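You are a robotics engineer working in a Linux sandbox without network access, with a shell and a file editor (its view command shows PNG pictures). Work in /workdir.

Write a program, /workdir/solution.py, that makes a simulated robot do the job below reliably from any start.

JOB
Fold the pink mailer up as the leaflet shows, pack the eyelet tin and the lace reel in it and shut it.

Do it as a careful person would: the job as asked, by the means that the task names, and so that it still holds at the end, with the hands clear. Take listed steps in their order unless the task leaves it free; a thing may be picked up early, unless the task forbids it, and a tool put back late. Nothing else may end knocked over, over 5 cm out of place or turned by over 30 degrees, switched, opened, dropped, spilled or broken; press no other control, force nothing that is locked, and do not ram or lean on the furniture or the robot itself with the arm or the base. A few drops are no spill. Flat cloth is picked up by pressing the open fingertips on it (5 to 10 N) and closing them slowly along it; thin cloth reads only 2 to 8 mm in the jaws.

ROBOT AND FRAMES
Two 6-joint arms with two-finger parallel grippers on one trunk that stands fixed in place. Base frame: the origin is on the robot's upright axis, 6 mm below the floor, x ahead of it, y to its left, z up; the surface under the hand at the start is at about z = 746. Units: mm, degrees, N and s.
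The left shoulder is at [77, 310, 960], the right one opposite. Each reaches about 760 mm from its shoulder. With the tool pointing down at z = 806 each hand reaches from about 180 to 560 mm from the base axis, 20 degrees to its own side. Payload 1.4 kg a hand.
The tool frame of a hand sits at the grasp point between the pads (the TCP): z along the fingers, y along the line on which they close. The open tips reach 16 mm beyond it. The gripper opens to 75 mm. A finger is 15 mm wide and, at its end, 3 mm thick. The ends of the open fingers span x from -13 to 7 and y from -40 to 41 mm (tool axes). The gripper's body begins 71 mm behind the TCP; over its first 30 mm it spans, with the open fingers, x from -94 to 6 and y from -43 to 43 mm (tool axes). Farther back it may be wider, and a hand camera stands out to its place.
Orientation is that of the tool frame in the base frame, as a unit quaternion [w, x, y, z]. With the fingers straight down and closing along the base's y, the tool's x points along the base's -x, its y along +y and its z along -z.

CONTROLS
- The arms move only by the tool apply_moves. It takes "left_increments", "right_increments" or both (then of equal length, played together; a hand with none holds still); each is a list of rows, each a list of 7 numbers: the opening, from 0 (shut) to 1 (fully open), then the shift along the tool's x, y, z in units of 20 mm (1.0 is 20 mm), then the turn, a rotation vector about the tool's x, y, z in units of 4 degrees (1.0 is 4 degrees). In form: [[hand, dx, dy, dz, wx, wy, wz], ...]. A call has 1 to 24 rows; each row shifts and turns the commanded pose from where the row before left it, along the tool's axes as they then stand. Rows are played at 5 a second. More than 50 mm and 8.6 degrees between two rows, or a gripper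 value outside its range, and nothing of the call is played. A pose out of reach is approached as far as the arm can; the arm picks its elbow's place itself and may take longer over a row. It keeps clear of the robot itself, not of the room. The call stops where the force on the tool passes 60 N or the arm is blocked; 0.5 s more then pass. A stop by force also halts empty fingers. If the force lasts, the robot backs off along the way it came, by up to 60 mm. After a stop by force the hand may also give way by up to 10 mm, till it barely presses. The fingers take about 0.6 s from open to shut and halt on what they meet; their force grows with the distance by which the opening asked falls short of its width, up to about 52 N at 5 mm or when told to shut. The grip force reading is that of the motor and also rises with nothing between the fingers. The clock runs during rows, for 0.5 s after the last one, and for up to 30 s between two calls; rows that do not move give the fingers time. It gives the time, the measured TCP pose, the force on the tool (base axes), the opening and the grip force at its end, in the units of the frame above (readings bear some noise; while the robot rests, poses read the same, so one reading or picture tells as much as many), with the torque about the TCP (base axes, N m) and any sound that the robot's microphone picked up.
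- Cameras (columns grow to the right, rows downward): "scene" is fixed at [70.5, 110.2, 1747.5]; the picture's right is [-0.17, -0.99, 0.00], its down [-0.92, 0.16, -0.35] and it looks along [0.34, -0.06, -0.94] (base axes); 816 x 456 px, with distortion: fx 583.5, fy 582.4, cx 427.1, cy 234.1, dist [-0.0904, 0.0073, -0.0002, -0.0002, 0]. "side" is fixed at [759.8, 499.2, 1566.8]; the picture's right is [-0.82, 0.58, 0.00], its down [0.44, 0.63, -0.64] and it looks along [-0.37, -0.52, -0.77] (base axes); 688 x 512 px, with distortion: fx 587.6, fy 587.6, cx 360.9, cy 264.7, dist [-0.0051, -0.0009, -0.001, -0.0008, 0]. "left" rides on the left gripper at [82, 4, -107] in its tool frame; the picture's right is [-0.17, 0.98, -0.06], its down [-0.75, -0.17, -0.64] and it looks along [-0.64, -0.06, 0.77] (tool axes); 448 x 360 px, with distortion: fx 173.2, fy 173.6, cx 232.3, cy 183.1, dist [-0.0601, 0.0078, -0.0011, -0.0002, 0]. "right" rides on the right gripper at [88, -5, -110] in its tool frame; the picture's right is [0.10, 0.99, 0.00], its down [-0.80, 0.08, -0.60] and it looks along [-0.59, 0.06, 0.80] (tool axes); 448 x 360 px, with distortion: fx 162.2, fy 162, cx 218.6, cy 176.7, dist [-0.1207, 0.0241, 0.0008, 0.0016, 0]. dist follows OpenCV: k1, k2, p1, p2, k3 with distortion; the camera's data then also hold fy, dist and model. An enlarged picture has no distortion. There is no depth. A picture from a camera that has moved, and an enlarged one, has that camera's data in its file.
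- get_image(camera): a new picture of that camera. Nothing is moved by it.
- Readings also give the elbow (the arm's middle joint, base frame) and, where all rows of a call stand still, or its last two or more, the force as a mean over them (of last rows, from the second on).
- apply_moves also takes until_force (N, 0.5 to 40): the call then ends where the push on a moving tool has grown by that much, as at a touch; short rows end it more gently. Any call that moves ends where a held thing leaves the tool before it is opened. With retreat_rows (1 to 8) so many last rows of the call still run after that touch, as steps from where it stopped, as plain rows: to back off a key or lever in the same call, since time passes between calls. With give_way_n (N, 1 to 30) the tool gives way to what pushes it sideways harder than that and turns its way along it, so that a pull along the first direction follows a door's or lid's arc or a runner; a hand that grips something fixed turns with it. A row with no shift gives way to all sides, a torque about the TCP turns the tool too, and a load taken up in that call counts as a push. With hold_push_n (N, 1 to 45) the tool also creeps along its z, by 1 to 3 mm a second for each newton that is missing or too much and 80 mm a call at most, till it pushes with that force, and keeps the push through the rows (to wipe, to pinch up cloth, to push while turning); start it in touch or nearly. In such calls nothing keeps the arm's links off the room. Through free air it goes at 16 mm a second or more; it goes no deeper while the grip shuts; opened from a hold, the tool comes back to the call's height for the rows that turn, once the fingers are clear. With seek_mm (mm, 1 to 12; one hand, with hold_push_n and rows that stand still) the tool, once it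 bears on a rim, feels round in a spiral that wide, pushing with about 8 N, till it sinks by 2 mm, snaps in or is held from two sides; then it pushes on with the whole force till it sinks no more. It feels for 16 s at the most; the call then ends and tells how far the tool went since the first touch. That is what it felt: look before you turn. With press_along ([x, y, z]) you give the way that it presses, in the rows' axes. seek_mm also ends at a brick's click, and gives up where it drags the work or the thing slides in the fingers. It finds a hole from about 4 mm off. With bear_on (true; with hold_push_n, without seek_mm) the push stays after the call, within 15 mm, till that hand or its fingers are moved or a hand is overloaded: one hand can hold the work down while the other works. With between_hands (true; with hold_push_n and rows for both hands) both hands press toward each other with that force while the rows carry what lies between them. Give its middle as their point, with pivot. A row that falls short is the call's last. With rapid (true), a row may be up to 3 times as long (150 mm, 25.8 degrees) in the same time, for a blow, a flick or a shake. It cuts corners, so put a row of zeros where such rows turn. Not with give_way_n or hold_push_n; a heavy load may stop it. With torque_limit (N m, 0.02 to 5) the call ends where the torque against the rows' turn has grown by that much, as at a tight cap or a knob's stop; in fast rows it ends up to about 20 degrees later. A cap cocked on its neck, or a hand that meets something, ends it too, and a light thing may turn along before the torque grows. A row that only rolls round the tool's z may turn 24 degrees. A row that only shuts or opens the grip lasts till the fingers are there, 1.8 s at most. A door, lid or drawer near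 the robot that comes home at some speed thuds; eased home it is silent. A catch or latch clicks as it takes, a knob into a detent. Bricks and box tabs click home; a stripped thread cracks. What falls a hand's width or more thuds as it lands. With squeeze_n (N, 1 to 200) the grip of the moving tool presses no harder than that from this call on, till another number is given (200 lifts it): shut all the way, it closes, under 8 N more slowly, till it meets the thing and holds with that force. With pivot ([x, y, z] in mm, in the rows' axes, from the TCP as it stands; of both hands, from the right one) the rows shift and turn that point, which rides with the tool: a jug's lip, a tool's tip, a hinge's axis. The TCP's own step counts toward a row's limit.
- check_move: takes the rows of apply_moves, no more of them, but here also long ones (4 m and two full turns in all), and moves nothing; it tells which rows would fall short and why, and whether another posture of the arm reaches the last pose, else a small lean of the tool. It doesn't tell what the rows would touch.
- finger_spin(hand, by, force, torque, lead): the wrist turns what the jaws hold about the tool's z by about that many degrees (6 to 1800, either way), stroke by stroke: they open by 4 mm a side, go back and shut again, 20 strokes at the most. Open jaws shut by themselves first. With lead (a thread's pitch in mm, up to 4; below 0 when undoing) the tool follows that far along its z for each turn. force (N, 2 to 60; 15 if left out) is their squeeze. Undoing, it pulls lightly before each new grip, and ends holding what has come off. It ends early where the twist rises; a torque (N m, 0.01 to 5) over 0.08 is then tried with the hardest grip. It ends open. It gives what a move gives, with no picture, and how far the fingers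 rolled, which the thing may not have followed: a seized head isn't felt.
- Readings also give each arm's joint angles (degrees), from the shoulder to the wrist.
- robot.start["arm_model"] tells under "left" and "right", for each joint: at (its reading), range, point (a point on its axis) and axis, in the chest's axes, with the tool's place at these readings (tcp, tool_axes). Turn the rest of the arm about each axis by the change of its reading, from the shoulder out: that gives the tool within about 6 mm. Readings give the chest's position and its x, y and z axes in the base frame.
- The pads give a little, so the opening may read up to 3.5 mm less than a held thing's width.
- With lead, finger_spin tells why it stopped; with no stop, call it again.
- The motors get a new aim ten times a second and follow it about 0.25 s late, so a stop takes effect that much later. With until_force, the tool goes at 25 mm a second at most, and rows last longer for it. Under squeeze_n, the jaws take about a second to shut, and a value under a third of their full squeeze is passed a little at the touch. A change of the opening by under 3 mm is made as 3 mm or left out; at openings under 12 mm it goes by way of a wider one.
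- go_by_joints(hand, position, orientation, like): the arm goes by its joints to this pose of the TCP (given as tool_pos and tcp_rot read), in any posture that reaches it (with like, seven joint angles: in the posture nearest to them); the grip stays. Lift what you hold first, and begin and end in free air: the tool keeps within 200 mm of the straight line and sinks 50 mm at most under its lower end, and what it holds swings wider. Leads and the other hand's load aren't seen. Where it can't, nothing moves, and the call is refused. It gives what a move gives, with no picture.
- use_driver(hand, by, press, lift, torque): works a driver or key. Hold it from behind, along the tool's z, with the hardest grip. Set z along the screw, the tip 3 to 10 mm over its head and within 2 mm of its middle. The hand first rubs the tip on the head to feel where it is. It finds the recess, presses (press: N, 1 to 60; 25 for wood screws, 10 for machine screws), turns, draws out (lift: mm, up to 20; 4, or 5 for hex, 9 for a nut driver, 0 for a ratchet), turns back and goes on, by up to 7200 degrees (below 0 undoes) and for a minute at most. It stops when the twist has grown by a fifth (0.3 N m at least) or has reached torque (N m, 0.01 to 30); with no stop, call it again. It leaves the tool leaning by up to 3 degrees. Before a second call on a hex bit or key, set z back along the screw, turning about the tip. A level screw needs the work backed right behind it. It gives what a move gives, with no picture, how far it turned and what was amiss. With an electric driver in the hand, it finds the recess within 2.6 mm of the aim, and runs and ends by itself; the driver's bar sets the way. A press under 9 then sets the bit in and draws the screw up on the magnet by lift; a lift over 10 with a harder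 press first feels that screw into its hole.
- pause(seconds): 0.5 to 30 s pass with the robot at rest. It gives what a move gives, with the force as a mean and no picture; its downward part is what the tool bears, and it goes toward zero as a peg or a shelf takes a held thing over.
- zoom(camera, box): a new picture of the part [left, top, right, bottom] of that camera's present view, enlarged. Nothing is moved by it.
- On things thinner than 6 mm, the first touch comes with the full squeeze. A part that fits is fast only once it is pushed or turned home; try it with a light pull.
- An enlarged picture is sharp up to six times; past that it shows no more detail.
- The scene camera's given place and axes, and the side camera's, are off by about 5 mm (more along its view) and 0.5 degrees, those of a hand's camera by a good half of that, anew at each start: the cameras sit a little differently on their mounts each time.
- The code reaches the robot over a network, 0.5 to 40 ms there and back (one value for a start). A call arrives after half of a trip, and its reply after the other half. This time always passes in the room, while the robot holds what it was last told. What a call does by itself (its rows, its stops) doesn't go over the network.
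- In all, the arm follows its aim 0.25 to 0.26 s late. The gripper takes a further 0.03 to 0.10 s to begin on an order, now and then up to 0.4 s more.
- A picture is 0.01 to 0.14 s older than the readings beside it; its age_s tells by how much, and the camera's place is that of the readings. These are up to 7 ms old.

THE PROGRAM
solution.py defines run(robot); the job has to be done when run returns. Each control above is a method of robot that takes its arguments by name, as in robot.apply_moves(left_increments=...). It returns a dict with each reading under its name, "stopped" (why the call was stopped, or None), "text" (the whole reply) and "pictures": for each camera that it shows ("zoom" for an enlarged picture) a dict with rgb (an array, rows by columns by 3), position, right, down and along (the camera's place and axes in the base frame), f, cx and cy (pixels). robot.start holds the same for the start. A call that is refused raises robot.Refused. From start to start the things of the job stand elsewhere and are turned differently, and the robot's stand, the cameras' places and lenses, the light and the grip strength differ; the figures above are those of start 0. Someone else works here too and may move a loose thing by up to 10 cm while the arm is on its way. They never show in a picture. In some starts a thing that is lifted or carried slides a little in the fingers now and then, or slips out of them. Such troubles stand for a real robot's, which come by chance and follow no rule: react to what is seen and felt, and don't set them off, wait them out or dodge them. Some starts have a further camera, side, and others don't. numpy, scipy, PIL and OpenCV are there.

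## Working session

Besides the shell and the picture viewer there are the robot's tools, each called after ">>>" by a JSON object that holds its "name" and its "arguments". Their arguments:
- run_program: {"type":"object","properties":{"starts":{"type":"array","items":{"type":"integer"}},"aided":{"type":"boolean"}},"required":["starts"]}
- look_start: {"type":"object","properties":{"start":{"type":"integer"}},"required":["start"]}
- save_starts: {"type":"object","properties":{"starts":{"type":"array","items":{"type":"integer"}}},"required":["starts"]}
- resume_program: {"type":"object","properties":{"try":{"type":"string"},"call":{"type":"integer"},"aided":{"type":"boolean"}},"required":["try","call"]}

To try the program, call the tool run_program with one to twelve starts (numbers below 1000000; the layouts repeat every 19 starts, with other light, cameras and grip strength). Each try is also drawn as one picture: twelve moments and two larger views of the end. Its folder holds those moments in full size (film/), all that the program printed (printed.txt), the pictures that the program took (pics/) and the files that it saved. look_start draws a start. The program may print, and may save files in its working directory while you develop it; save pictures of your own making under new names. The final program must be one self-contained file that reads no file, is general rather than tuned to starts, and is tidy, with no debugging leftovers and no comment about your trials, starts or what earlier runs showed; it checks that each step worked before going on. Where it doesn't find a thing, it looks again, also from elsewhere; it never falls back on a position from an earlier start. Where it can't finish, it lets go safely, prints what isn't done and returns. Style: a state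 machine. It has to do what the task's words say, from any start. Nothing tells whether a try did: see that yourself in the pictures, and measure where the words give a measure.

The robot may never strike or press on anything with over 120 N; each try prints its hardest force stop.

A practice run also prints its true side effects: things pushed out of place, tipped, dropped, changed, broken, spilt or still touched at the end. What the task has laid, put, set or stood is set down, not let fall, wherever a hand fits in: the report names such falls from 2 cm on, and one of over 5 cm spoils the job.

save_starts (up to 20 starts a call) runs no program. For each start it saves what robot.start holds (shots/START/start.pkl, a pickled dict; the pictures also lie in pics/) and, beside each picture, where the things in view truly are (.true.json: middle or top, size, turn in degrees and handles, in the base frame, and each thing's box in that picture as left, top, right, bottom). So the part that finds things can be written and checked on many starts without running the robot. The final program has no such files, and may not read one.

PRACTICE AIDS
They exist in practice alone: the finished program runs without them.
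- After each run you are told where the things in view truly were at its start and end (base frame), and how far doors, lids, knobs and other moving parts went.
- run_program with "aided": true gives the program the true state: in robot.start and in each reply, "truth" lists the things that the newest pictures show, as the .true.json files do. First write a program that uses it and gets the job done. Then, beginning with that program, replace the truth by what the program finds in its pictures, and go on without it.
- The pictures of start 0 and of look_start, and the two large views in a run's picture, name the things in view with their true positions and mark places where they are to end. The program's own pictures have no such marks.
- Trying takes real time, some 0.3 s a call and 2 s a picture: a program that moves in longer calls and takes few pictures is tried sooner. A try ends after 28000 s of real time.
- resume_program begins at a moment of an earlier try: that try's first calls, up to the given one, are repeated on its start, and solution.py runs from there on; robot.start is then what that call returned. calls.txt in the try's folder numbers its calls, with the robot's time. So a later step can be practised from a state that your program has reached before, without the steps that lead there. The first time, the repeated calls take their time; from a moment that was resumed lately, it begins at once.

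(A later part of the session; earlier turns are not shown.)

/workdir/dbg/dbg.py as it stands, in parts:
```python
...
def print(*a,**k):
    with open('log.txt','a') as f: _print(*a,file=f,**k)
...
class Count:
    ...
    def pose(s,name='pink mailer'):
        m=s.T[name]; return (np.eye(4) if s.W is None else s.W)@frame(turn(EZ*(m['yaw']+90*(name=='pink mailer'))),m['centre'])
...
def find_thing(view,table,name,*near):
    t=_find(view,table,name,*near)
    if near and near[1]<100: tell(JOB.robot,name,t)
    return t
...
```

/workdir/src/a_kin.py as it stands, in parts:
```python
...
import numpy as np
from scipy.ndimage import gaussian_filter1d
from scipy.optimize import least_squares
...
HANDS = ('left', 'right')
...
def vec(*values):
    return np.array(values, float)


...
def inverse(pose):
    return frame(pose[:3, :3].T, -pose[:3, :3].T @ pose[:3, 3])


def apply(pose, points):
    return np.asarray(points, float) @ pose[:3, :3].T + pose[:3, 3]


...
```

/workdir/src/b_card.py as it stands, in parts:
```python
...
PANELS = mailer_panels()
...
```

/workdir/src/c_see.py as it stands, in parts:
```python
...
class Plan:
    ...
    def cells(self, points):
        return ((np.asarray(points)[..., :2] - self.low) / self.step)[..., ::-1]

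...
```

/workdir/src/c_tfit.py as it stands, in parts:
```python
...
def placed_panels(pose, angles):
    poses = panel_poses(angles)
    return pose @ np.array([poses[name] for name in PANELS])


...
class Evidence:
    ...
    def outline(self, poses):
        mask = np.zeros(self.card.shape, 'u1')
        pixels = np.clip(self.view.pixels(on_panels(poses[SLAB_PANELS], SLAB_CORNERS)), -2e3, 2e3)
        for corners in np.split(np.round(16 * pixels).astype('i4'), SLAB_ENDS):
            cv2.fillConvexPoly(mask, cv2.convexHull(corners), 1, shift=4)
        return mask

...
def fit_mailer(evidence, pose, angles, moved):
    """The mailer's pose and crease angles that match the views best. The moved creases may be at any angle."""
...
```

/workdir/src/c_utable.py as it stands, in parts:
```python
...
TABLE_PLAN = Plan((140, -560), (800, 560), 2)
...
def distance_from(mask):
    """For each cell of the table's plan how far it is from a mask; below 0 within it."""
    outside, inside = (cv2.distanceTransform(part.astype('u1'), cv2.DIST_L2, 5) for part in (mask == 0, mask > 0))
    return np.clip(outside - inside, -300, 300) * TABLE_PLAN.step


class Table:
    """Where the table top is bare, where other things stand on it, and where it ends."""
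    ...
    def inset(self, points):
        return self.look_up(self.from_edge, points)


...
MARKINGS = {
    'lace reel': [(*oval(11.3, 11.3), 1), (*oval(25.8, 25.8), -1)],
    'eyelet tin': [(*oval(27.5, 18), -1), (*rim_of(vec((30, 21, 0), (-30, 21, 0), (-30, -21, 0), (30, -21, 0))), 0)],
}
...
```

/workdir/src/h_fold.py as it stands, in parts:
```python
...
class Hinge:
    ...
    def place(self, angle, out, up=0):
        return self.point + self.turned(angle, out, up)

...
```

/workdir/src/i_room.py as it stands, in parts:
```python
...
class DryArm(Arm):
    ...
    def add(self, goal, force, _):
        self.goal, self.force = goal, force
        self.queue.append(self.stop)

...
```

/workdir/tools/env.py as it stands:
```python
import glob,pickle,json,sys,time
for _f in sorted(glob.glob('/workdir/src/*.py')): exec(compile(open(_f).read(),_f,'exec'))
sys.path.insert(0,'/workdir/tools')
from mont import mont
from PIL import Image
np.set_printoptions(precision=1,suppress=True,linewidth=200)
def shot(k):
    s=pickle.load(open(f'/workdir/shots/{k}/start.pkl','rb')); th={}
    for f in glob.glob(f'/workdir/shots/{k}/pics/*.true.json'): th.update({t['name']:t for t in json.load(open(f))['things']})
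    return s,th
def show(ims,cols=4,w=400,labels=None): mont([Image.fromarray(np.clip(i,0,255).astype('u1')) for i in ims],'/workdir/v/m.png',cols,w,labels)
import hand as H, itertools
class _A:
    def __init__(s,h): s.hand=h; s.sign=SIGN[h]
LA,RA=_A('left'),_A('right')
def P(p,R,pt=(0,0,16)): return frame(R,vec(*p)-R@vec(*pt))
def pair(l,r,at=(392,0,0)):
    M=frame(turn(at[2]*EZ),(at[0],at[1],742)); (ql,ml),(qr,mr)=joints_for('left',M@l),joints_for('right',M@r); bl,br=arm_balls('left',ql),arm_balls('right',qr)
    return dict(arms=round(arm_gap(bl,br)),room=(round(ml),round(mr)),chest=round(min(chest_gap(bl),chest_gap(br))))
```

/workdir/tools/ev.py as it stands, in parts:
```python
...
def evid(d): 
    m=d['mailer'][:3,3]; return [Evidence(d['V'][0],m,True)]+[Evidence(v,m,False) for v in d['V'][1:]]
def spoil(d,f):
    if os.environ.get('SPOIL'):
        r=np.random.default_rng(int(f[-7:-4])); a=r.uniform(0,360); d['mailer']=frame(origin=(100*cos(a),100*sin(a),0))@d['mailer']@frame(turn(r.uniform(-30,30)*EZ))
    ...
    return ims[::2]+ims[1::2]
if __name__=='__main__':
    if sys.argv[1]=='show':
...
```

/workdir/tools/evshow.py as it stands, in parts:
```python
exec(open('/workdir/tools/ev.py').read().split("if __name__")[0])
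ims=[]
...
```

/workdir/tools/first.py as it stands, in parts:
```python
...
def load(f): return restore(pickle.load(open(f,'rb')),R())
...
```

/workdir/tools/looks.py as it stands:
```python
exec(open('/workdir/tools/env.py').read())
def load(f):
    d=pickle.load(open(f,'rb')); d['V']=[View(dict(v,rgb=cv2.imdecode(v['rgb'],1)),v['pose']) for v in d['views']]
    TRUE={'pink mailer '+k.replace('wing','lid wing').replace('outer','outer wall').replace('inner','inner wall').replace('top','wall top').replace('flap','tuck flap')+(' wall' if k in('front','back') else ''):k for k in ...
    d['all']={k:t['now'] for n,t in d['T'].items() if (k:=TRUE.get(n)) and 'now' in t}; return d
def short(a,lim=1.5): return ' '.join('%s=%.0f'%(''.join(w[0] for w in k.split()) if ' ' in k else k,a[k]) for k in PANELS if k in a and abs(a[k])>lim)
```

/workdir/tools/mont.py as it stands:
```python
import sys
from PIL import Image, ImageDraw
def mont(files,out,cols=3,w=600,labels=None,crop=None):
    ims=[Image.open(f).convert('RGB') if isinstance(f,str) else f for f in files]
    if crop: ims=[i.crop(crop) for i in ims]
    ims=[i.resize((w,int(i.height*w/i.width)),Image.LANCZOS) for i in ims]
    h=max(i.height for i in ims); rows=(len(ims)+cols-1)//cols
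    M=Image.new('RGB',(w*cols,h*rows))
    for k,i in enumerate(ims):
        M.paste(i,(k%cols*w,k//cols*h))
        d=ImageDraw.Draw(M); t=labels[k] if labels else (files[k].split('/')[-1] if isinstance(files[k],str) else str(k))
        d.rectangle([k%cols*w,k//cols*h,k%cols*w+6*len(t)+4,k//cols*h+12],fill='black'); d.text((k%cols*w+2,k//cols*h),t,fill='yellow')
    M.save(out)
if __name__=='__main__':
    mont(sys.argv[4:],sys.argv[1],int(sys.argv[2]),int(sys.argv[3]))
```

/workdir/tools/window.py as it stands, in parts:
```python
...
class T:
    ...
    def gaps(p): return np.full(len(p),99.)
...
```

```bash
cd /workdir && sed -i 's/^from scipy.ndimage import gaussian_filter1d/from scipy.ndimage import binary_fill_holes, gaussian_filter1d/' src/a_kin.py && cat > tools/ev2.py <<'E'
"""refit all looks whose prior was sane; stats"""
exec(open('/workdir/tools/ev.py').read().split("if __name__")[0])
import glob
def two(f):
    d=load(f)
    if 'moved' not in d: return
    bad=[k for k,a in d['true'].items() if abs(a-d['angles'][k])>30 and k not in d['moved'] and k.split()[-1] not in('top','inner')]
    if bad or min(np.linalg.norm(v.pose[:3,3]-d['mailer'][:3,3]) for v in d['V'])<220: return
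    t=time.time(); spoil(d,f); E=evid(d); pose,ang=fit_mailer(E,d['mailer'],d['angles'],d['moved']); P=placed_panels(pose,ang); e=inverse(d['pose'])@P[0]
    q=[cv2.mean(x.card,x.outline(P))[0] for x in E]
    for h in HANDS:
        for a in (ang,d['true']):
            if h+' top' in d['true'] and h+' inner' in d['true']: a[h+' inner']+=a[h+' top']; a[h+' top']=0
    return f,e[:2,3],np.degrees(np.arctan2(-e[0,1],e[1,1])),q,{k:(round(ang[k]),round(a)) for k,a in d['true'].items() if abs(ang[k]-a)>7 and not('ear' in k and 85<a<92)},time.time()-t,ang
R=[r for r in mp.Pool(2).map(two,sys.argv[1:],4) if r]
pickle.dump(R,open('v/ev2.pkl','wb'))
E=np.array([np.hypot(*r[1]) for r in R]); Q=np.array([r[3] for r in R]); np.set_printoptions(precision=2)
print(len(R),'err pct',np.percentile(E,[50,90,97]),'q',np.percentile(Q[E<4],[0,2,10,50],axis=0).T,'t',np.mean([r[5] for r in R]))
for r in R:
    if np.hypot(*r[1])>3 or abs(r[2])>2 or r[4]: print(r[0][5:-4].replace('start','').replace('look_',''),r[1].round(),round(r[2]),np.array(r[3]),r[4])
E
time python3 tools/ev2.py runs/077_start{4,1,18,9}/look_*.pkl
```

```text
128 err pct [ 1.13  2.29 24.87] q [[0.74 0.77 0.82 0.98]
 [0.76 0.83 0.87 0.92]
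 [0.6  0.84 0.87 0.92]] t 3.1909340135753155
077_4/304 [ 0. -1.] 1 [0.98 0.86 0.9 ] {'right inner': (-8, 0)}
077_4/329 [-1. -1.] 0 [0.98 0.9  0.86] {'right inner': (-8, 0)}
077_4/340 [-1.  0.] 0 [0.98 0.86 0.87] {'right inner': (-12, 0), 'right outer': (8, 1)}
077_4/356 [-1.  0.] 0 [0.95 0.83 0.84] {'right inner': (-8, 0)}
077_4/364 [-1. -0.] 0 [0.98 0.85 0.77] {'right inner': (-12, 0), 'right outer': (8, 0)}
077_4/374 [-2. -0.] 0 [0.98 0.9  0.9 ] {'right inner': (-14, 0), 'right outer': (8, 0)}
077_4/384 [-2. -0.] 0 [0.98 0.89 0.9 ] {'right inner': (-16, 0), 'right outer': (8, 0)}
077_4/394 [-2. -0.] 0 [0.97 0.91 0.91] {'right inner': (-16, 0), 'right outer': (8, 0)}
077_4/407 [-1. -1.] 0 [0.98 0.92 0.94] {'right inner': (-16, 0), 'right outer': (8, 0)}
077_4/417 [-1. -1.] 1 [0.98 0.92 0.91] {'right inner': (-14, 0), 'right outer': (8, 0)}
077_1/321 [-1. -0.] 0 [0.97 0.89 0.92] {'right inner': (18, 0)}
077_1/337 [-1. -0.] 0 [0.97 0.92 0.87] {'right inner': (10, 0)}
077_1/437 [-1. -1.] 0 [0.95 0.9  0.95] {'right inner': (-6, 2), 'left inner': (195, 179)}
077_1/454 [-0. -3.] 0 [0.93 0.88 0.93] {'left inner': (198, 179)}
077_1/469 [-1. -2.] 0 [0.94 0.92 0.92] {'left inner': (196, 179)}
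077_1/483 [-1. -1.] 0 [0.89 0.9  0.9 ] {'right top': (101, 86), 'left inner': (194, 179)}
077_1/497 [-1. -1.] 0 [0.81 0.89 0.91] {'left inner': (194, 179), 'right inner': (187, 179)}
077_1/518 [-0. -1.] 0 [0.8  0.87 0.9 ] {'left inner': (194, 179), 'right inner': (187, 179)}
077_1/538 [ 0. -1.] 0 [0.79 0.89 0.91] {'right inner': (187, 179), 'left inner': (196, 179)}
077_1/549 [-0.  1.] 0 [0.77 0.86 0.94] {'left top': (95, 81), 'right inner': (189, 179)}
077_1/555 [21. -0.] 1 [0.75 0.79 0.85] {'left outer': (97, 90), 'left inner': (198, 179), 'right top': (103, 86), 'right outer': (99, 90)}
077_1/561 [43.  0.] 0 [0.74 0.71 0.81] {'left outer': (109, 90), 'left inner': (196, 179), 'right top': (107, 86), 'right outer': (103, 90)}
077_1/567 [ 28. -28.] -88 [0.69 0.63 0.64] {'left wing': (121, 96), 'left outer': (115, 90), 'left inner': (206, 179), 'right top': (103, 86)}
077_1/573 [43. -2.] 0 [0.74 0.67 0.82] {'left outer': (123, 90), 'left inner': (196, 179), 'right top': (109, 86), 'right outer': (99, 90)}
077_1/579 [43. -3.] 0 [0.74 0.64 0.81] {'right top': (109, 86), 'left outer': (119, 90), 'left inner': (194, 179)}
077_18/315 [0. 1.] 0 [0.95 0.88 0.93] {'left inner': (96, 179)}
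077_18/332 [ 0. -1.] 1 [0.89 0.89 0.9 ] {'left inner': (190, 179)}
077_18/347 [ 1. -0.] 1 [0.93 0.9  0.88] {'left inner': (188, 179)}
077_18/361 [ 0. -0.] 1 [0.88 0.91 0.84] {'left inner': (188, 179)}
077_18/375 [ 0. -0.] 0 [0.81 0.86 0.84] {'left inner': (188, 179)}
077_18/394 [ 1. -1.] 0 [0.8  0.87 0.86] {'left inner': (188, 179)}
077_18/414 [ 1. -1.] 0 [0.79 0.88 0.87] {'left inner': (188, 179)}
077_18/425 [ 0. -1.] 0 [0.8  0.87 0.85] {'right wing': (110, 100), 'left inner': (188, 179)}
077_18/441 [-1. -0.] 1 [0.91 0.87 0.91] {'left inner': (188, 179), 'right wing': (110, 99)}
077_9/223 [-2.  0.] 0 [0.98 0.9  0.91] {'left inner': (8, 0)}
077_9/322 [-1.  1.] 1 [0.96 0.91 0.94] {'left top': (91, 82)}
077_9/339 [ 2. -0.] 0 [0.93 0.93 0.93] {'left top': (94, 82)}
077_9/354 [-0.  2.] 1 [0.84 0.93 0.92] {'left top': (92, 84)}
077_9/368 [-1.  1.] 1 [0.82 0.92 0.9 ] {'left top': (94, 84), 'right inner': (197, 179)}
077_9/382 [-1.  2.] 1 [0.74 0.9  0.88] {'right top': (70, 89), 'left top': (92, 84)}
077_9/402 [-1.  2.] 1 [0.77 0.92 0.9 ] {'right top': (70, 89), 'left top': (94, 84)}
077_9/422 [-1.  0.] 0 [0.78 0.91 0.89] {'left top': (94, 84), 'right inner': (193, 179)}
077_9/435 [-1.  0.] 0 [0.79 0.92 0.89] {'right top': (66, 89), 'left top': (94, 84)}
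077_9/446 [-0.  0.] 0 [0.84 0.93 0.87] {'right top': (66, 89), 'left top': (96, 84)}
077_9/459 [-1.  1.] 0 [0.85 0.91 0.89] {'left top': (96, 84), 'right top': (66, 89)}
077_9/475 [-0.  1.] 0 [0.98 0.93 0.9 ] {'left top': (96, 84), 'right top': (66, 89)}
077_9/487 [-2.  2.] 1 [0.98 0.91 0.92] {'right inner': (193, 179)}
077_9/499 [-2.  2.] 0 [0.98 0.92 0.95] {'right inner': (193, 179)}
077_9/511 [-1.  2.] 0 [0.98 0.92 0.91] {'right inner': (191, 179)}
077_9/518 [-1.  1.] 0 [0.98 0.92 0.92] {'right inner': (191, 179)}
077_9/530 [1. 1.] 0 [0.97 0.93 0.92] {'right inner': (191, 179)}
077_9/542 [1. 2.] 0 [0.97 0.91 0.91] {'right inner': (191, 179)}
077_9/554 [1. 2.] 1 [0.96 0.9  0.91] {'right inner': (191, 179)}
077_9/561 [-0.  2.] 1 [0.97 0.88 0.9 ] {'right inner': (189, 179)}
077_9/573 [-0.  1.] 1 [0.97 0.92 0.85] {'right inner': (189, 179)}
077_9/585 [-1.  2.] 0 [0.97 0.94 0.89] {'right inner': (189, 179)}
077_9/597 [-1.  2.] 0 [0.98 0.94 0.9 ] {'right inner': (189, 179), 'left top': (92, 84)}
077_9/604 [-1.  2.] 0 [0.98 0.93 0.88] {'left top': (92, 83), 'right inner': (189, 179)}
real	3m27.838s
user	6m47.506s
sys	0m0.268s
```

```bash
cd /workdir && sed -i "s/and not('ear' in k and 85<a<92)}/and not('ear' in k and 85<a<92) and k.split()[-1] not in('top','inner')}/" tools/ev2.py && python3 - <<'E'
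import pickle
print([(r[0][-7:-4],round(r[6]['base']),round(r[6]['front']),round(r[6]['back'])) for r in pickle.load(open('v/ev2.pkl','rb')) if 'start4' in r[0] and r[6]['back']>10])
E
cat > tools/tin.py <<'E'
exec(open('/workdir/tools/ev.py').read().split("if __name__")[0])
import glob
def table_of(dd):
    d=pickle.load(open(sorted(glob.glob(dd+'/mark_*.pkl'))[-1],'rb')); T=Table.__new__(Table); T.height=d['table'][0]; T.clutter,off=(cv2.imdecode(m,0) for m in d['table'][1:]); T.from_clutter,T.from_edge=distance_from(T.clutter),distance_from(off); return T
def two(f):
    d=load(f); T=table_of(os.path.dirname(f)); out=[]
    for name in MARKINGS:
        if name not in d['T']: continue
        p=apply(d['W'],vec(*d['T'][name]['centre'])); o=[n for n in MARKINGS if n!=name][0]; po=apply(d['W'],vec(*d['T'][o]['centre'])) if o in d['T'] else p*0
        for i,v in enumerate(d['V']):
            t=find_thing(v,T,name,p,170); out.append((f,name,i,t.match,np.hypot(*(t.place-p)[:2]),T.gaps(t.place[None])[0],np.hypot(*(t.place-po)[:2]),T.inset(t.place[None])[0],t.scale,*t.place[:2]))
    return out
R=[o for r in mp.Pool(2).map(two,sys.argv[1:],4) for o in r]; pickle.dump(R,open('v/tin.pkl','wb')); np.set_printoptions(precision=2)
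for name in MARKINGS:
    for hand in (0,1):
        A=np.array([r[3:] for r in R if r[1]==name and (r[2]>0)==hand]); ok=A[:,1]<8
        print(name,'hand' if hand else 'scene','true',ok.sum(),np.percentile(A[ok,0],[0,5,25,50,100]),'false',np.percentile(A[~ok,0],[50,90,98,100]))
    seen=set()
    for r in sorted((r for r in R if r[1]==name and r[4]>=8),key=lambda r:-r[3])[:60]:
        k=(r[0][:-8],round(r[9]/30),round(r[10]/30))
        if k not in seen and r[3]>.56: seen.add(k); print('  ',r[0][14:-4],r[2],'%.2f'%r[3],np.array(r[4:]).round(1))
E
time python3 tools/tin.py $(ls runs/077_start*/look_*.pkl | awk 'NR%2')
```

```text
[('250', 0, 0, 22), ('263', 0, -2, 38), ('280', 1, 44, 43), ('296', 38, 49, 37), ('304', -5, 49, 34), ('321', 36, 51, 35), ('329', -3, 46, 36), ('340', 0, 42, 40), ('356', 39, 49, 39), ('364', -5, 48, 34), ('374', 0, 48, 41), ('384', 0, 50, 41), ('394', 0, 48, 40), ('407', 0, 150, 41), ('417', 0, 126, 41), ('440', 42, 83, 46)]
lace reel scene true 118 [0.37 0.58 0.93 0.95 0.96] false [0.41 0.52 0.59 0.59]
lace reel hand true 172 [0.31 0.49 0.62 0.77 0.95] false [0.34 0.56 0.77 0.88]
   18/look_425 1 0.88 [ 11.2 184.9  69.  228.7   1.  407.1 -88.2]
   7/look_618 1 0.78 [  11.6   82.   580.5   66.7    0.9  248.7 -320.4]
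   7/look_461 1 0.73 [  16.4   87.7  575.8   66.1    0.9  248.1 -314.6]
   1/look_423 2 0.70 [  20.9   72.9  647.   207.3    1.1  510.2 -304. ]
   9/look_561 2 0.66 [   9.   180.4   74.8  287.4    1.   483.5 -143.3]
   9/look_585 2 0.61 [ 10.1 158.3  75.3 277.6   0.9 512.4 -80.2]
   10/look_578 2 0.60 [   9.9   56.9  613.2  243.1    1.1  505.1 -296.1]
   10/look_622 0 0.59 [  56.8   80.9  580.7  197.3    0.9  459.3 -247.7]
   9/look_266 0 0.58 [  10.1  189.4  132.2  228.3    0.9  504.6 -396.7]
eyelet tin scene true 107 [0.44 0.54 0.76 0.8  0.87] false [0.36 0.66 0.68 0.7 ]
eyelet tin hand true 144 [0.35 0.44 0.54 0.6  0.87] false [0.41 0.59 0.64 0.7 ]
   18/look_394 2 0.70 [  9.4 185.9  67.3 232.7   1.1 414.7 -10.8]
   18/look_249 0 0.70 [ 94.9  17.6 609.4 225.9   0.9 559.3 295.9]
   18/look_332 0 0.68 [ 64.2  53.1 550.4 241.2   0.9 559.8 260.5]
   7/look_475 0 0.65 [ 85.6   6.1 640.2 254.4   1.  512.  250.6]
   10/look_190 1 0.65 [ 11.3  71.8 604.6 188.2   1.  648.2 297.9]
   18/look_425 1 0.63 [ 69.3 185.2  11.5 228.6   1.1 406.8 -88.6]
   11/look_540 0 0.63 [  35.8  145.7  422.3  199.5    1.   536.8 -251.2]
   1/look_360 2 0.62 [ 19.   91.  609.5 219.7   1.1 375.1 309.3]
   15/look_480 1 0.62 [ 67.  255.9   6.1 171.6   1.1 390.7 -59.9]
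   7/look_370 2 0.61 [  9.5  64.4 583.9 249.4   1.  551.6 165.2]
   1/look_399 2 0.61 [ 26.8  97.  602.1 217.1   1.1 373.1 301.4]
   9/look_069 1 0.59 [  13.2   61.3  140.6  187.7    1.1  611.2 -318.6]
   9/look_111 1 0.59 [  20.4   59.2  142.7  189.6    1.   608.4 -312. ]
   11/look_564 0 0.59 [  25.2  157.1  424.7  193.6    0.9  524.3 -245.7]
   11/look_124 2 0.58 [  17.4  199.8  440.1  153.1    1.   484.7 -261.1]
   4/look_321 2 0.58 [ 11.7  60.5 585.1 174.2   0.9 681.7 279.4]
   9/look_382 2 0.58 [ 62.2 174.4   4.  174.9   1.1 391.  -42.7]
real	0m29.025s
user	0m55.985s
sys	0m0.289s
```

```bash
cd /workdir && grep -h -E "^(crease_f|tuck_fla|press_ta)" runs/07[89]*/log.txt runs/08*/log.txt runs/06[3-9]*/log.txt | cut -c1-110 | sed -E 's/ +/ /g' | awk '{k=$1" "$2" "$3; if(c[k]++<4) print}' | head -32
```

```text
press_ta l -12,74,10 off -1,1,0 F 0.0,0.0,-14.0 w9 | == 341 [-1. 1. 0.] 1 front=82 back=86 lfe=90 lbe=
press_ta l -8,73,68 off 2,1,4 F 0.0,0.0,0.0 w24 | == 356 [-27. 22. 8.] 5 10 front=82 back=42 lfe=95 lb
press_ta l -8,72,64 off 0,-8,-6 F 0.0,0.0,-16.0 w24 | == 361 [-27. 22. 0.] 5 front=85 back=42 lfe=121
press_ta l -8,72,64 off -1,-12,-9 F 0.0,0.0,-24.0 w24 | == 366 [-27. 22. 0.] 5 front=87 back=42 lfe=1
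press_ta l -8,72,64 off -3,-12,-14 F 0.0,0.0,-32.0 w24 | == 371 [-27. 22. 0.] 5 front=90 back=42 lfe=
crease_f l -10,76,63 off -27,34,-52 F -0.0,-1.0,-14.0 w55 | == 541 [1. 0. 0.] 0 front=90 back=90 lfe=90 
crease_f l -10,76,63 off -38,40,-57 F -1.2,-0.0,-14.0 w55 | r 29,-25,162 off 2,-4,4 F 1.2,0.0,0.0 w3 | == 
crease_f l -10,76,63 off -36,40,-57 F 0.0,0.0,-14.0 w55 | r -16,-125,212 off 1,-2,4 F 0.0,0.0,0.0 w46 | ==
tuck_fla l -10,76,63 off -31,34,-50 F 0.0,-1.0,-14.0 w56 | r 37,12,193 off -2,-0,4 F 0.0,0.0,0.0 w40 | == 
tuck_fla l -10,76,63 off -38,38,-54 F -0.9,0.0,-14.0 w56 | r 6,12,142 off 10,-0,1 F 1.8,-0.0,-7.8 w26 | ==
tuck_fla l -10,76,63 off -37,38,-54 F -0.5,0.0,-14.0 w56 | r -9,12,131 off 4,-1,-3 F 1.0,-0.0,-7.7 w27 | =
tuck_fla l -10,76,63 off -38,38,-54 F -0.9,0.0,-14.0 w56 | r -22,12,117 off 8,-1,2 F 1.7,-0.0,-6.2 w28 | =
tuck_fla l -10,106,88 off -0,1,-4 F 0.0,0.0,0.0 w56 | r -9,12,62 off -3,-5,1 F 0.0,0.0,-8.0 w67 | == 518 
press_ta l -8,73,68 off 1,1,2 F 0.0,0.0,0.0 w23 | == 356 [1. 1. 0.] -0 front=82 back=80 lfe=89 lbe=90 lo
press_ta l -8,72,64 off -2,1,-5 F 0.0,0.0,-20.0 w23 | == 359 [1. 1. 0.] -0 front=82 back=80 lfe=89 lbe=9
crease_f l -10,76,63 off -29,34,-51 F -0.0,-1.0,-14.0 w55 | == 561 [1. 0. 0.] 0 front=90 back=90 lfe=90 
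crease_f r -16,-125,212 off -1,0,3 F 0.0,0.0,0.0 w46 | == 600 [46. 2. 0.] 0 front=90 back=91 flap=36 l
tuck_fla l -10,76,62 off -13,21,-43 F 0.0,0.0,-14.0 w57 | r -7,-0,80 off -0,-9,-7 F 0.0,0.0,-3.2 w60 | == 
tuck_fla l -10,106,88 off 2,0,-1 F 0.0,0.0,0.0 w57 | r -9,12,63 off -2,-7,-5 F 0.0,0.0,-8.0 w67 | == 382 
tuck_fla l -10,106,88 off -1,0,-1 F 0.0,0.0,0.0 w56 | r -9,12,62 off 0,-7,-6 F 0.0,0.0,-8.0 w66 | == 544 
press_ta r -12,-74,13 off 0,-1,-3 F 0.0,0.0,-14.0 w9 | == 380 [-1. -0. 0.] 0 front=91 back=88 lfe=89 lb
press_ta l 27,230,130 off -2,2,0 F 0.0,0.0,0.0 w24 | r -8,-73,68 off 1,-1,-2 F 0.0,0.0,0.0 w23 | == 383 [
press_ta r -8,-72,64 off -0,-2,-4 F 0.0,0.0,-16.0 w23 | == 385 [ 1. -1. 1.] 1 1 front=91 back=89 lt=83 l
```

```bash
cd /workdir && python3 tools/sum.py 077_start7 0 420; python3 tools/sum.py 077_start1 0 380; cat > tools/map.py <<'E'
exec(open('/workdir/tools/env.py').read())
ims=[]
for a in sys.argv[1:]:
    r,s,n=a.split(':'); d=pickle.load(open('runs/%s_start%s/mark_%03d.pkl'%(r,s,int(n)),'rb')); c,off=(cv2.imdecode(m,0) for m in d['table'][1:])
    im=np.dstack([255-100*off-120*c,255-100*off-120*c,255-100*off]).astype('u1'); P=placed_panels(d['job']['mailer'],d['job']['angles'])
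    for x in range(200,800,100): im[int((x-140)/2)]=(0,160,0)
    im[:,280]=(0,160,0)
    for T,(*_,o) in zip(P,PANELS.values()): cv2.polylines(im,[np.round(TABLE_PLAN.cells(apply(T,o))).astype('i4')],True,(255,0,0))
    for t in d['things'].values():
        if t: cv2.circle(im,tuple(int(v) for v in TABLE_PLAN.cells(t[1][None])[0]),14,(255,0,255),2)
    ims.append(im[::-1,::-1])
show(ims,2,500)
E
python3 tools/map.py 077:7:$(ls runs/077_start7/mark_* | sed -n 12p | grep -oE '[0-9]{3}\.' | tr -d . | sed 's/^0*//') 077:1:$(ls runs/077_start1/mark_* | sed -n 12p | grep -oE '[0-9]{3}\.' | tr -d . | sed 's/^0*//')
```

```text
## 077_start7 left: ['set the base down'] front=91 back=88 lfe=89 lbe=90 lo=90 lt=81 li=98 rfe=89 rbe=88 ro=52 rt=55 ri=61
0 find blank (281,-71,-38) rfe=-16 reel 0.96 [243 -330] 3 tin 0.83 [477 159] 125; 56 fold a first ear | ((R,(0,50),0,-10),0) m=8 (284,-70,-37) lbe=-1 rbe=106 | (320,-70,15) m=6; 86 shift | (R,0) (321,-71,14) rfe=4 rbe=92 tin LOST; 99 seek (321,-70,14); 107 seek (321,-70,14); 114 fold L back ear (321,-70,14) lbe=64 | (310,-30,0); 131 shift | (R,0) (312,-30,0); 142 fold L back ear (313,-30,-0) lbe=105 | (320,-70,15) m=6; 157 shift | (L,0) (321,-68,15) lbe=95; 168 raise back (320,-70,14) back=22; 179 raise back (319,-72,13) back=36 | (320,10,10); 190 move eyelet tin aside | L h38 l30 w54 a0 to [550 180] 6 (319,-72,13) | (320,10,10); 201 shift | (L,0) (322,9,11); 212 lift front (336,13,11) base=15 front=43 back=17 flap=-2 POSE [1 -1 11] 0 tilt 13; 229 set base down (336,13,11) base=-0 | (360,-150,-5) m=-22; 236 shift | (R,0) (358,-149,-5) tin LOST; 249 seek (358,-149,-5); 257 seek (358,-149,-5); 265 seek (358,-149,-4) | (360,-110,-5) m=-16; 273 shift | (R,0) (361,-110,-6) | (360,-150,-5) m=-19; 284 shift | (R,0) (361,-149,-5) | (360,-110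,-5) m=-17; 295 stand front up (361,-150,-5) front=85 lfe=-8 rfe=-10; 307 seek (361,-149,-5); 315 seek (361,-150,-5); 323 seek (361,-149,-5) tin 0.65 [513 240] 89 err [-38 66]; 331 fold R front ear (359,-149,-5) rfe=103 TRUE back=22 tilt 1 tin 0.76 [552 178] 76 err [-0 4]; 350 fold L front ear (360,-149,-5) lfe=95 TRUE back=23 tilt 1 tin LOST; 371 seek (361,-149,-4) TRUE back=23 tilt 1; 379 seek (360,-149,-4) tilt 1; 387 seek (360,-149,-4) tilt 1; 395 raise L outer (363,-154,-5) lo=49 lt=45 li=16 rfe=95 TRUE back=25 tilt 3; 412 seek (363,-154,-5) TRUE back=25 tilt 3 | (360,-50,-20) m=3; 419 shift | (L,None) !! L fingers missed card in slide_mailer>hold_front_wall>pinch [R hand out of reach,approached as far as arm can: row 6 (364,-194,3) lt=53 TRUE back=24 lid=0 tin 0.66 [513 240] 85 err [-39 65] | (360,-10,-20) m=5
## 077_start1 left: ['set the base down'] front=90 back=90 flap=36 lfe=89 lbe=89 lw=97 lo=90 lt=81 li=98 rfe=89 rbe=89 rw=94 ro=90 rt=86 ri=93
0 find blank (272,54,-2) reel 0.81 [400 -183] -6 tin 0.73 [373 327] 134; 58 move lace reel aside | R h14 l30 w50 a0 to [500 -290] 8 (272,54,-2) reel LOST; 70 seek (272,54,-2); 78 seek (272,54,-2) reel 0.66 [502 -289] 0 err [5 -1]; 85 fold a first ear | ((R,(0,50),0,0),0) (272,54,-2) lbe=0 rbe=105 | (320,-50,15) m=8; 111 shift | (R,0) (318,-50,15) rbe=93 tin LOST; 123 seek (318,-50,15); 131 seek (318,-51,15); 139 seek (318,-50,15); 147 calibrate anew (318,-50,15); 202 fold L back ear (319,-50,15) lbe=105; 221 seek (318,-50,14); 229 seek (319,-50,14); 237 seek (319,-50,14); 245 raise back (318,-52,14) back=22 flap=6; 256 seek (318,-52,14); 264 seek (318,-52,14); 272 seek (318,-52,14) | (370,-50,0); 280 shift | (R,0) (371,-50,-0); 291 raise back (371,-50,-0) back=38; 303 seek (371,-50,-0) | (370,-70,-5); 310 shift | (R,0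) (369,-70,-5); 321 lift front (380,-69,-4) base=-2 front=47 | (410,-10,-5) m=9; 337 shift | (R,0) (412,-11,-6); 348 stand front up (411,-11,-6) front=83; 360 fold R front ear (411,-10,-5) front=83 rfe=102; 379 fold L front ear (411,-12,-5) front=83 lfe=105
```

View /workdir/v/m.png

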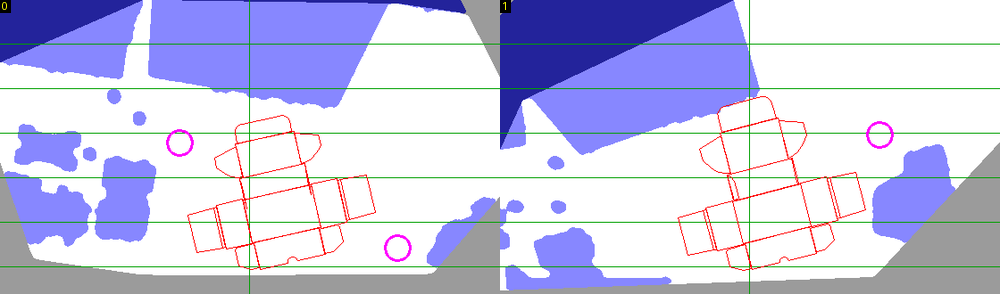

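```bash
cd /workdir && python3 tools/sum.py 077_start10 0 400 | sed -E 's/[0-9]+ seek \([-0-9,]+\);? ?//g'; sed -n '/^def sight_flat_blank/,/^def zz/p' src/c_see.py; sed -n '/^def calibrate_arm/,$p' src/e_cal.py; grep -h '^fit' runs/077_start10/log.txt
```

```text
## 077_start10 left: ['lift the front wall'] front=83 back=45 lfe=102 lbe=100 lo=18 lt=3 li=35 rfe=91 rbe=91 ro=8
0 find blank (472,36,4) reel 0.94 [638 -152] -1 tin 0.82 [660 298] 59; 58 move lace reel aside | R h19 l30 w50 a0 to [500 -290] 8 m=9 (472,36,4); 69 fold a first ear | ((L,(0,50),0,0),100) (382,29,5) lbe=2 rbe=4; 84 calibrate anew (382,28,5); 139 fold a first ear | ((L,(0,50),0,0),0) m=6 (381,28,5) lbe=2 rbe=1; 165 fold a first ear | ((L,(0,50),0,0),0) m=6 (381,28,5) lbe=2 rbe=1; 190 fold a first ear | ((L,(0,50),0,0),0) m=6 (382,28,5) lbe=2 rbe=1; 217 fold a first ear | ((L,(0,50),0,0),0) m=6 (381,28,5) lbe=3 rbe=1; 242 fold a first ear | ((L,(0,50),0,0),0) m=7 (382,28,5) lbe=-1 rbe=1; 269 fold a first ear | ((L,(0,50),0,0),0) m=6 (382,28,5) lbe=2 rbe=1; 294 fold a first ear | ((L,(0,50),0,0),0) m=6 (382,28,5) lbe=104 rbe=1 | (360,-50,0); 323 shift | (L,15) (362,-47,0) lbe=90; 334 calibrate anew (363,-47,0); 389 fold R back ear (363,-47,0) rbe=106
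def sight_flat_blank(view, reaches):
    """Corrects the camera's pose by the flat blank's rim. Tells whether the rim was found."""
    points, normals = BLANK_RIM
    for reach in reaches:
        pixels = view.pixels(points)
        along = unit(view.pixels(points + np.cross(normals, EZ)) - pixels)
        across = along[:, ::-1] * (-1, 1)
        across *= np.sign(((view.pixels(points + normals) - pixels) * across).sum(1))[:, None]
        steps = np.arange(-reach - 3, reach + 3.1, 0.25)
        lines = pixels[:, None] + across[:, None] * steps[:, None]
        pink, light = sample(view.pink, lines), sample(view.rgb, lines).mean(-1)
        peak = gaussian_filter1d(pink, 2, order=1)[:, 12:-12].argmin(1)
        rows = np.arange(len(peak))
        good = view.holds(lines).all(1) & (pink[rows, peak] - pink[rows, peak + 24] > 16)
        good &= light[rows, peak + 24] > 0.4 * light[rows, peak]
        if good.sum() < 80:
            return False
        found = lines[rows, peak + 12][good]
        fit = least_squares(lambda x: ((view.pixels(points[good], view.pose @ nudge(x)) - found) * across[good]).sum(1),
                            np.zeros(6), loss='cauchy', f_scale=max(0.4, reach / 6), max_nfev=30)
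        view.pose = view.pose @ nudge(fit.x)
    return np.mean(abs(fit.fun) < 1) > 0.7
def calibrate_arm(body, arm, blank):
    shots = []
    for tip, rotation in list(sighting_poses(arm, blank)):
        arm.to(tip, rotation, TIP, grip=0, pace=40, swing=8)
        arm.to()
        body.play()
        picture = body.robot.get_image(camera=arm.hand)['pictures'][arm.hand]
        mount = inverse(arm.read) @ camera_pose(picture)
        shots.append((*arm.joints(), View(picture, inverse(blank) @ arm.pose() @ arm.mount)))
    park(body, arm)
    sightings = [(q, causes, view.pose) for q, causes, view in shots if sight_from_afar(view)]
    if len(sightings) >= 6:
        model, misses = fit_arm(arm, blank, mount, sightings)
        if np.median(misses) < 1.5:
            return model
    raise Trouble(f'the {arm.hand} camera does not find the blank where it lay')
fit left [1.2 1.  0.4 0.5 2.  0.4 0.9 0.5 0.3 0.4 0.5] [-0.8 -0.3  0.2 -0.9 -1.8 -0.6]
fit right [1.9 1.1 0.6 0.7 1.  0.3 0.6 0.5 0.7 0.3 1.2] [-1.1  0.   0.2  2.8 -3.8  1.3]
fit left [0.4 0.9 0.6 0.3 0.2 0.5 0.9 0.6 0.5 0.4 0.2] [-0.7 -0.  -0.  -0.8 -1.8 -0.5]
fit right [0.8 0.8 0.3 0.9 0.5 1.2 0.8 1.3 0.3 0.2 2.5] [-1.3  0.7  0.   3.  -3.9  1.2]
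fit left [0.6 0.8 0.3 1.  0.5 0.8 0.7 0.7 1.3 1.5 1.1] [-0.8 -0.3  0.8 -1.4 -1.8 -0.5]
fit right [1.2 1.3 0.6 1.4 0.6 1.1 0.4 0.9 1.6 0.8 1.7] [-1.1  0.9  0.1  2.5 -4.   1.3]
```

```bash
cd /workdir && ls runs/077_start10/ | grep -v pkl; sed -n '139,156p' runs/077_start10/calls.txt | cut -c1-200; ls runs/077_start10/film; python3 tools/sum.py 077_start10 400 700 | sed -E 's/[0-9]+ seek \([-0-9,]+\);? ?//g' | cut -c1-1500
```

```text
calls.txt
film
film.png
log.txt
pics
printed.txt
solution.py
139 166.0 s get_image
140 175.7 s apply_moves
141 175.8 s get_image
142 178.7 s apply_moves
143 178.8 s get_image
144 180.5 s apply_moves
145 180.6 s get_image
146 182.5 s apply_moves
147 182.6 s get_image
148 183.7 s apply_moves
149 183.7 s get_image
150 184.9 s apply_moves
151 184.9 s get_image
152 187.9 s apply_moves
153 187.9 s get_image
154 189.5 s apply_moves
155 189.5 s get_image
156 194.5 s apply_moves
00_0s.png
01_33s.png
02_73s.png
03_117s.png
04_166s.png
05_248s.png
06_395s.png
07_550s.png
08_721s.png
09_846s.png
10_998s.png
11_1139s.png
## 077_start10 left: ['lift the front wall'] front=83 back=45 lfe=102 lbe=100 lo=18 lt=3 li=35 rfe=91 rbe=91 ro=8
406 raise back (363,-48,0) back=19 flap=10 rbe=92; 418 raise back (363,-48,0) back=35; 430 lift front (364,-48,1) base=-3 front=48 | (410,-30,-5) m=9; 446 shift | (R,0) (411,-32,-5); 457 stand front up (410,-32,-5) front=83; 469 fold R front ear (407,-31,-4) front=83 rfe=103; 488 fold L front ear (404,-33,-4) front=83 lfe=104 rfe=93; 508 raise L outer (399,-47,-5) base=35 front=79 lbe=82 lo=49 lt=47 li=-0 POSE [8 3 29] -0 tilt 36; 525 set base down (388,-60,4) base=36 front=69 flap=10 lo=41 POSE [9 3 30] -0 tilt 38; 532 set base down (383,-60,5) base=-1 lbe=92; 539 stand front up (383,-60,5) front=82 | (410,-10,-5); 551 shift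 | (L,None) (409,-17,-10) base=35 front=77 lbe=78 lo=53 POSE [9 2 29] -1 tilt 36; 564 set base down (407,-15,-10) base=-1 lbe=94; 571 lock L inner (407,-19,-8) back=87 rw=8 ro=42 TRUE lid=0 rw=0 ro=0 POSE [-4 1 0] -2 tilt 0 [stopped in row 16 (L hand): held thing L tool; (422,136,-19) base=88 front=35 back=146 lbe=76 lw=-16 lo=149 lt=114 li=41 rbe=124 rw=42 TRUE front=76 back=55 lw=1 lo=89 rbe=91 POSE [-27 8 154] 5 tilt 56; 593 set base down (367,122,20) base=3 front=23 flap=20 lbe=118 lo=107 lt=72 li=13 rfe=51 rw=0 ro=20 TRUE front=77 flap=0 lfe=83 lo=54 POSE [-52 45 52] -71 tilt 40 | (390,-30,0) m=-2; 600 shift | (L,0) !! L fingers missed card in slide_mailer>take_back_ear>pinch (366,88,20) lfe=76 lo=65 lt=58 li=-9 rfe=9 TRUE front=83 flap=0 lfe=96 lo=33 POSE [-49 53 49] -73 tilt 38 | (390,-30,0) m=-3; 612 lift front !! arms would meet in check_apart (3
```

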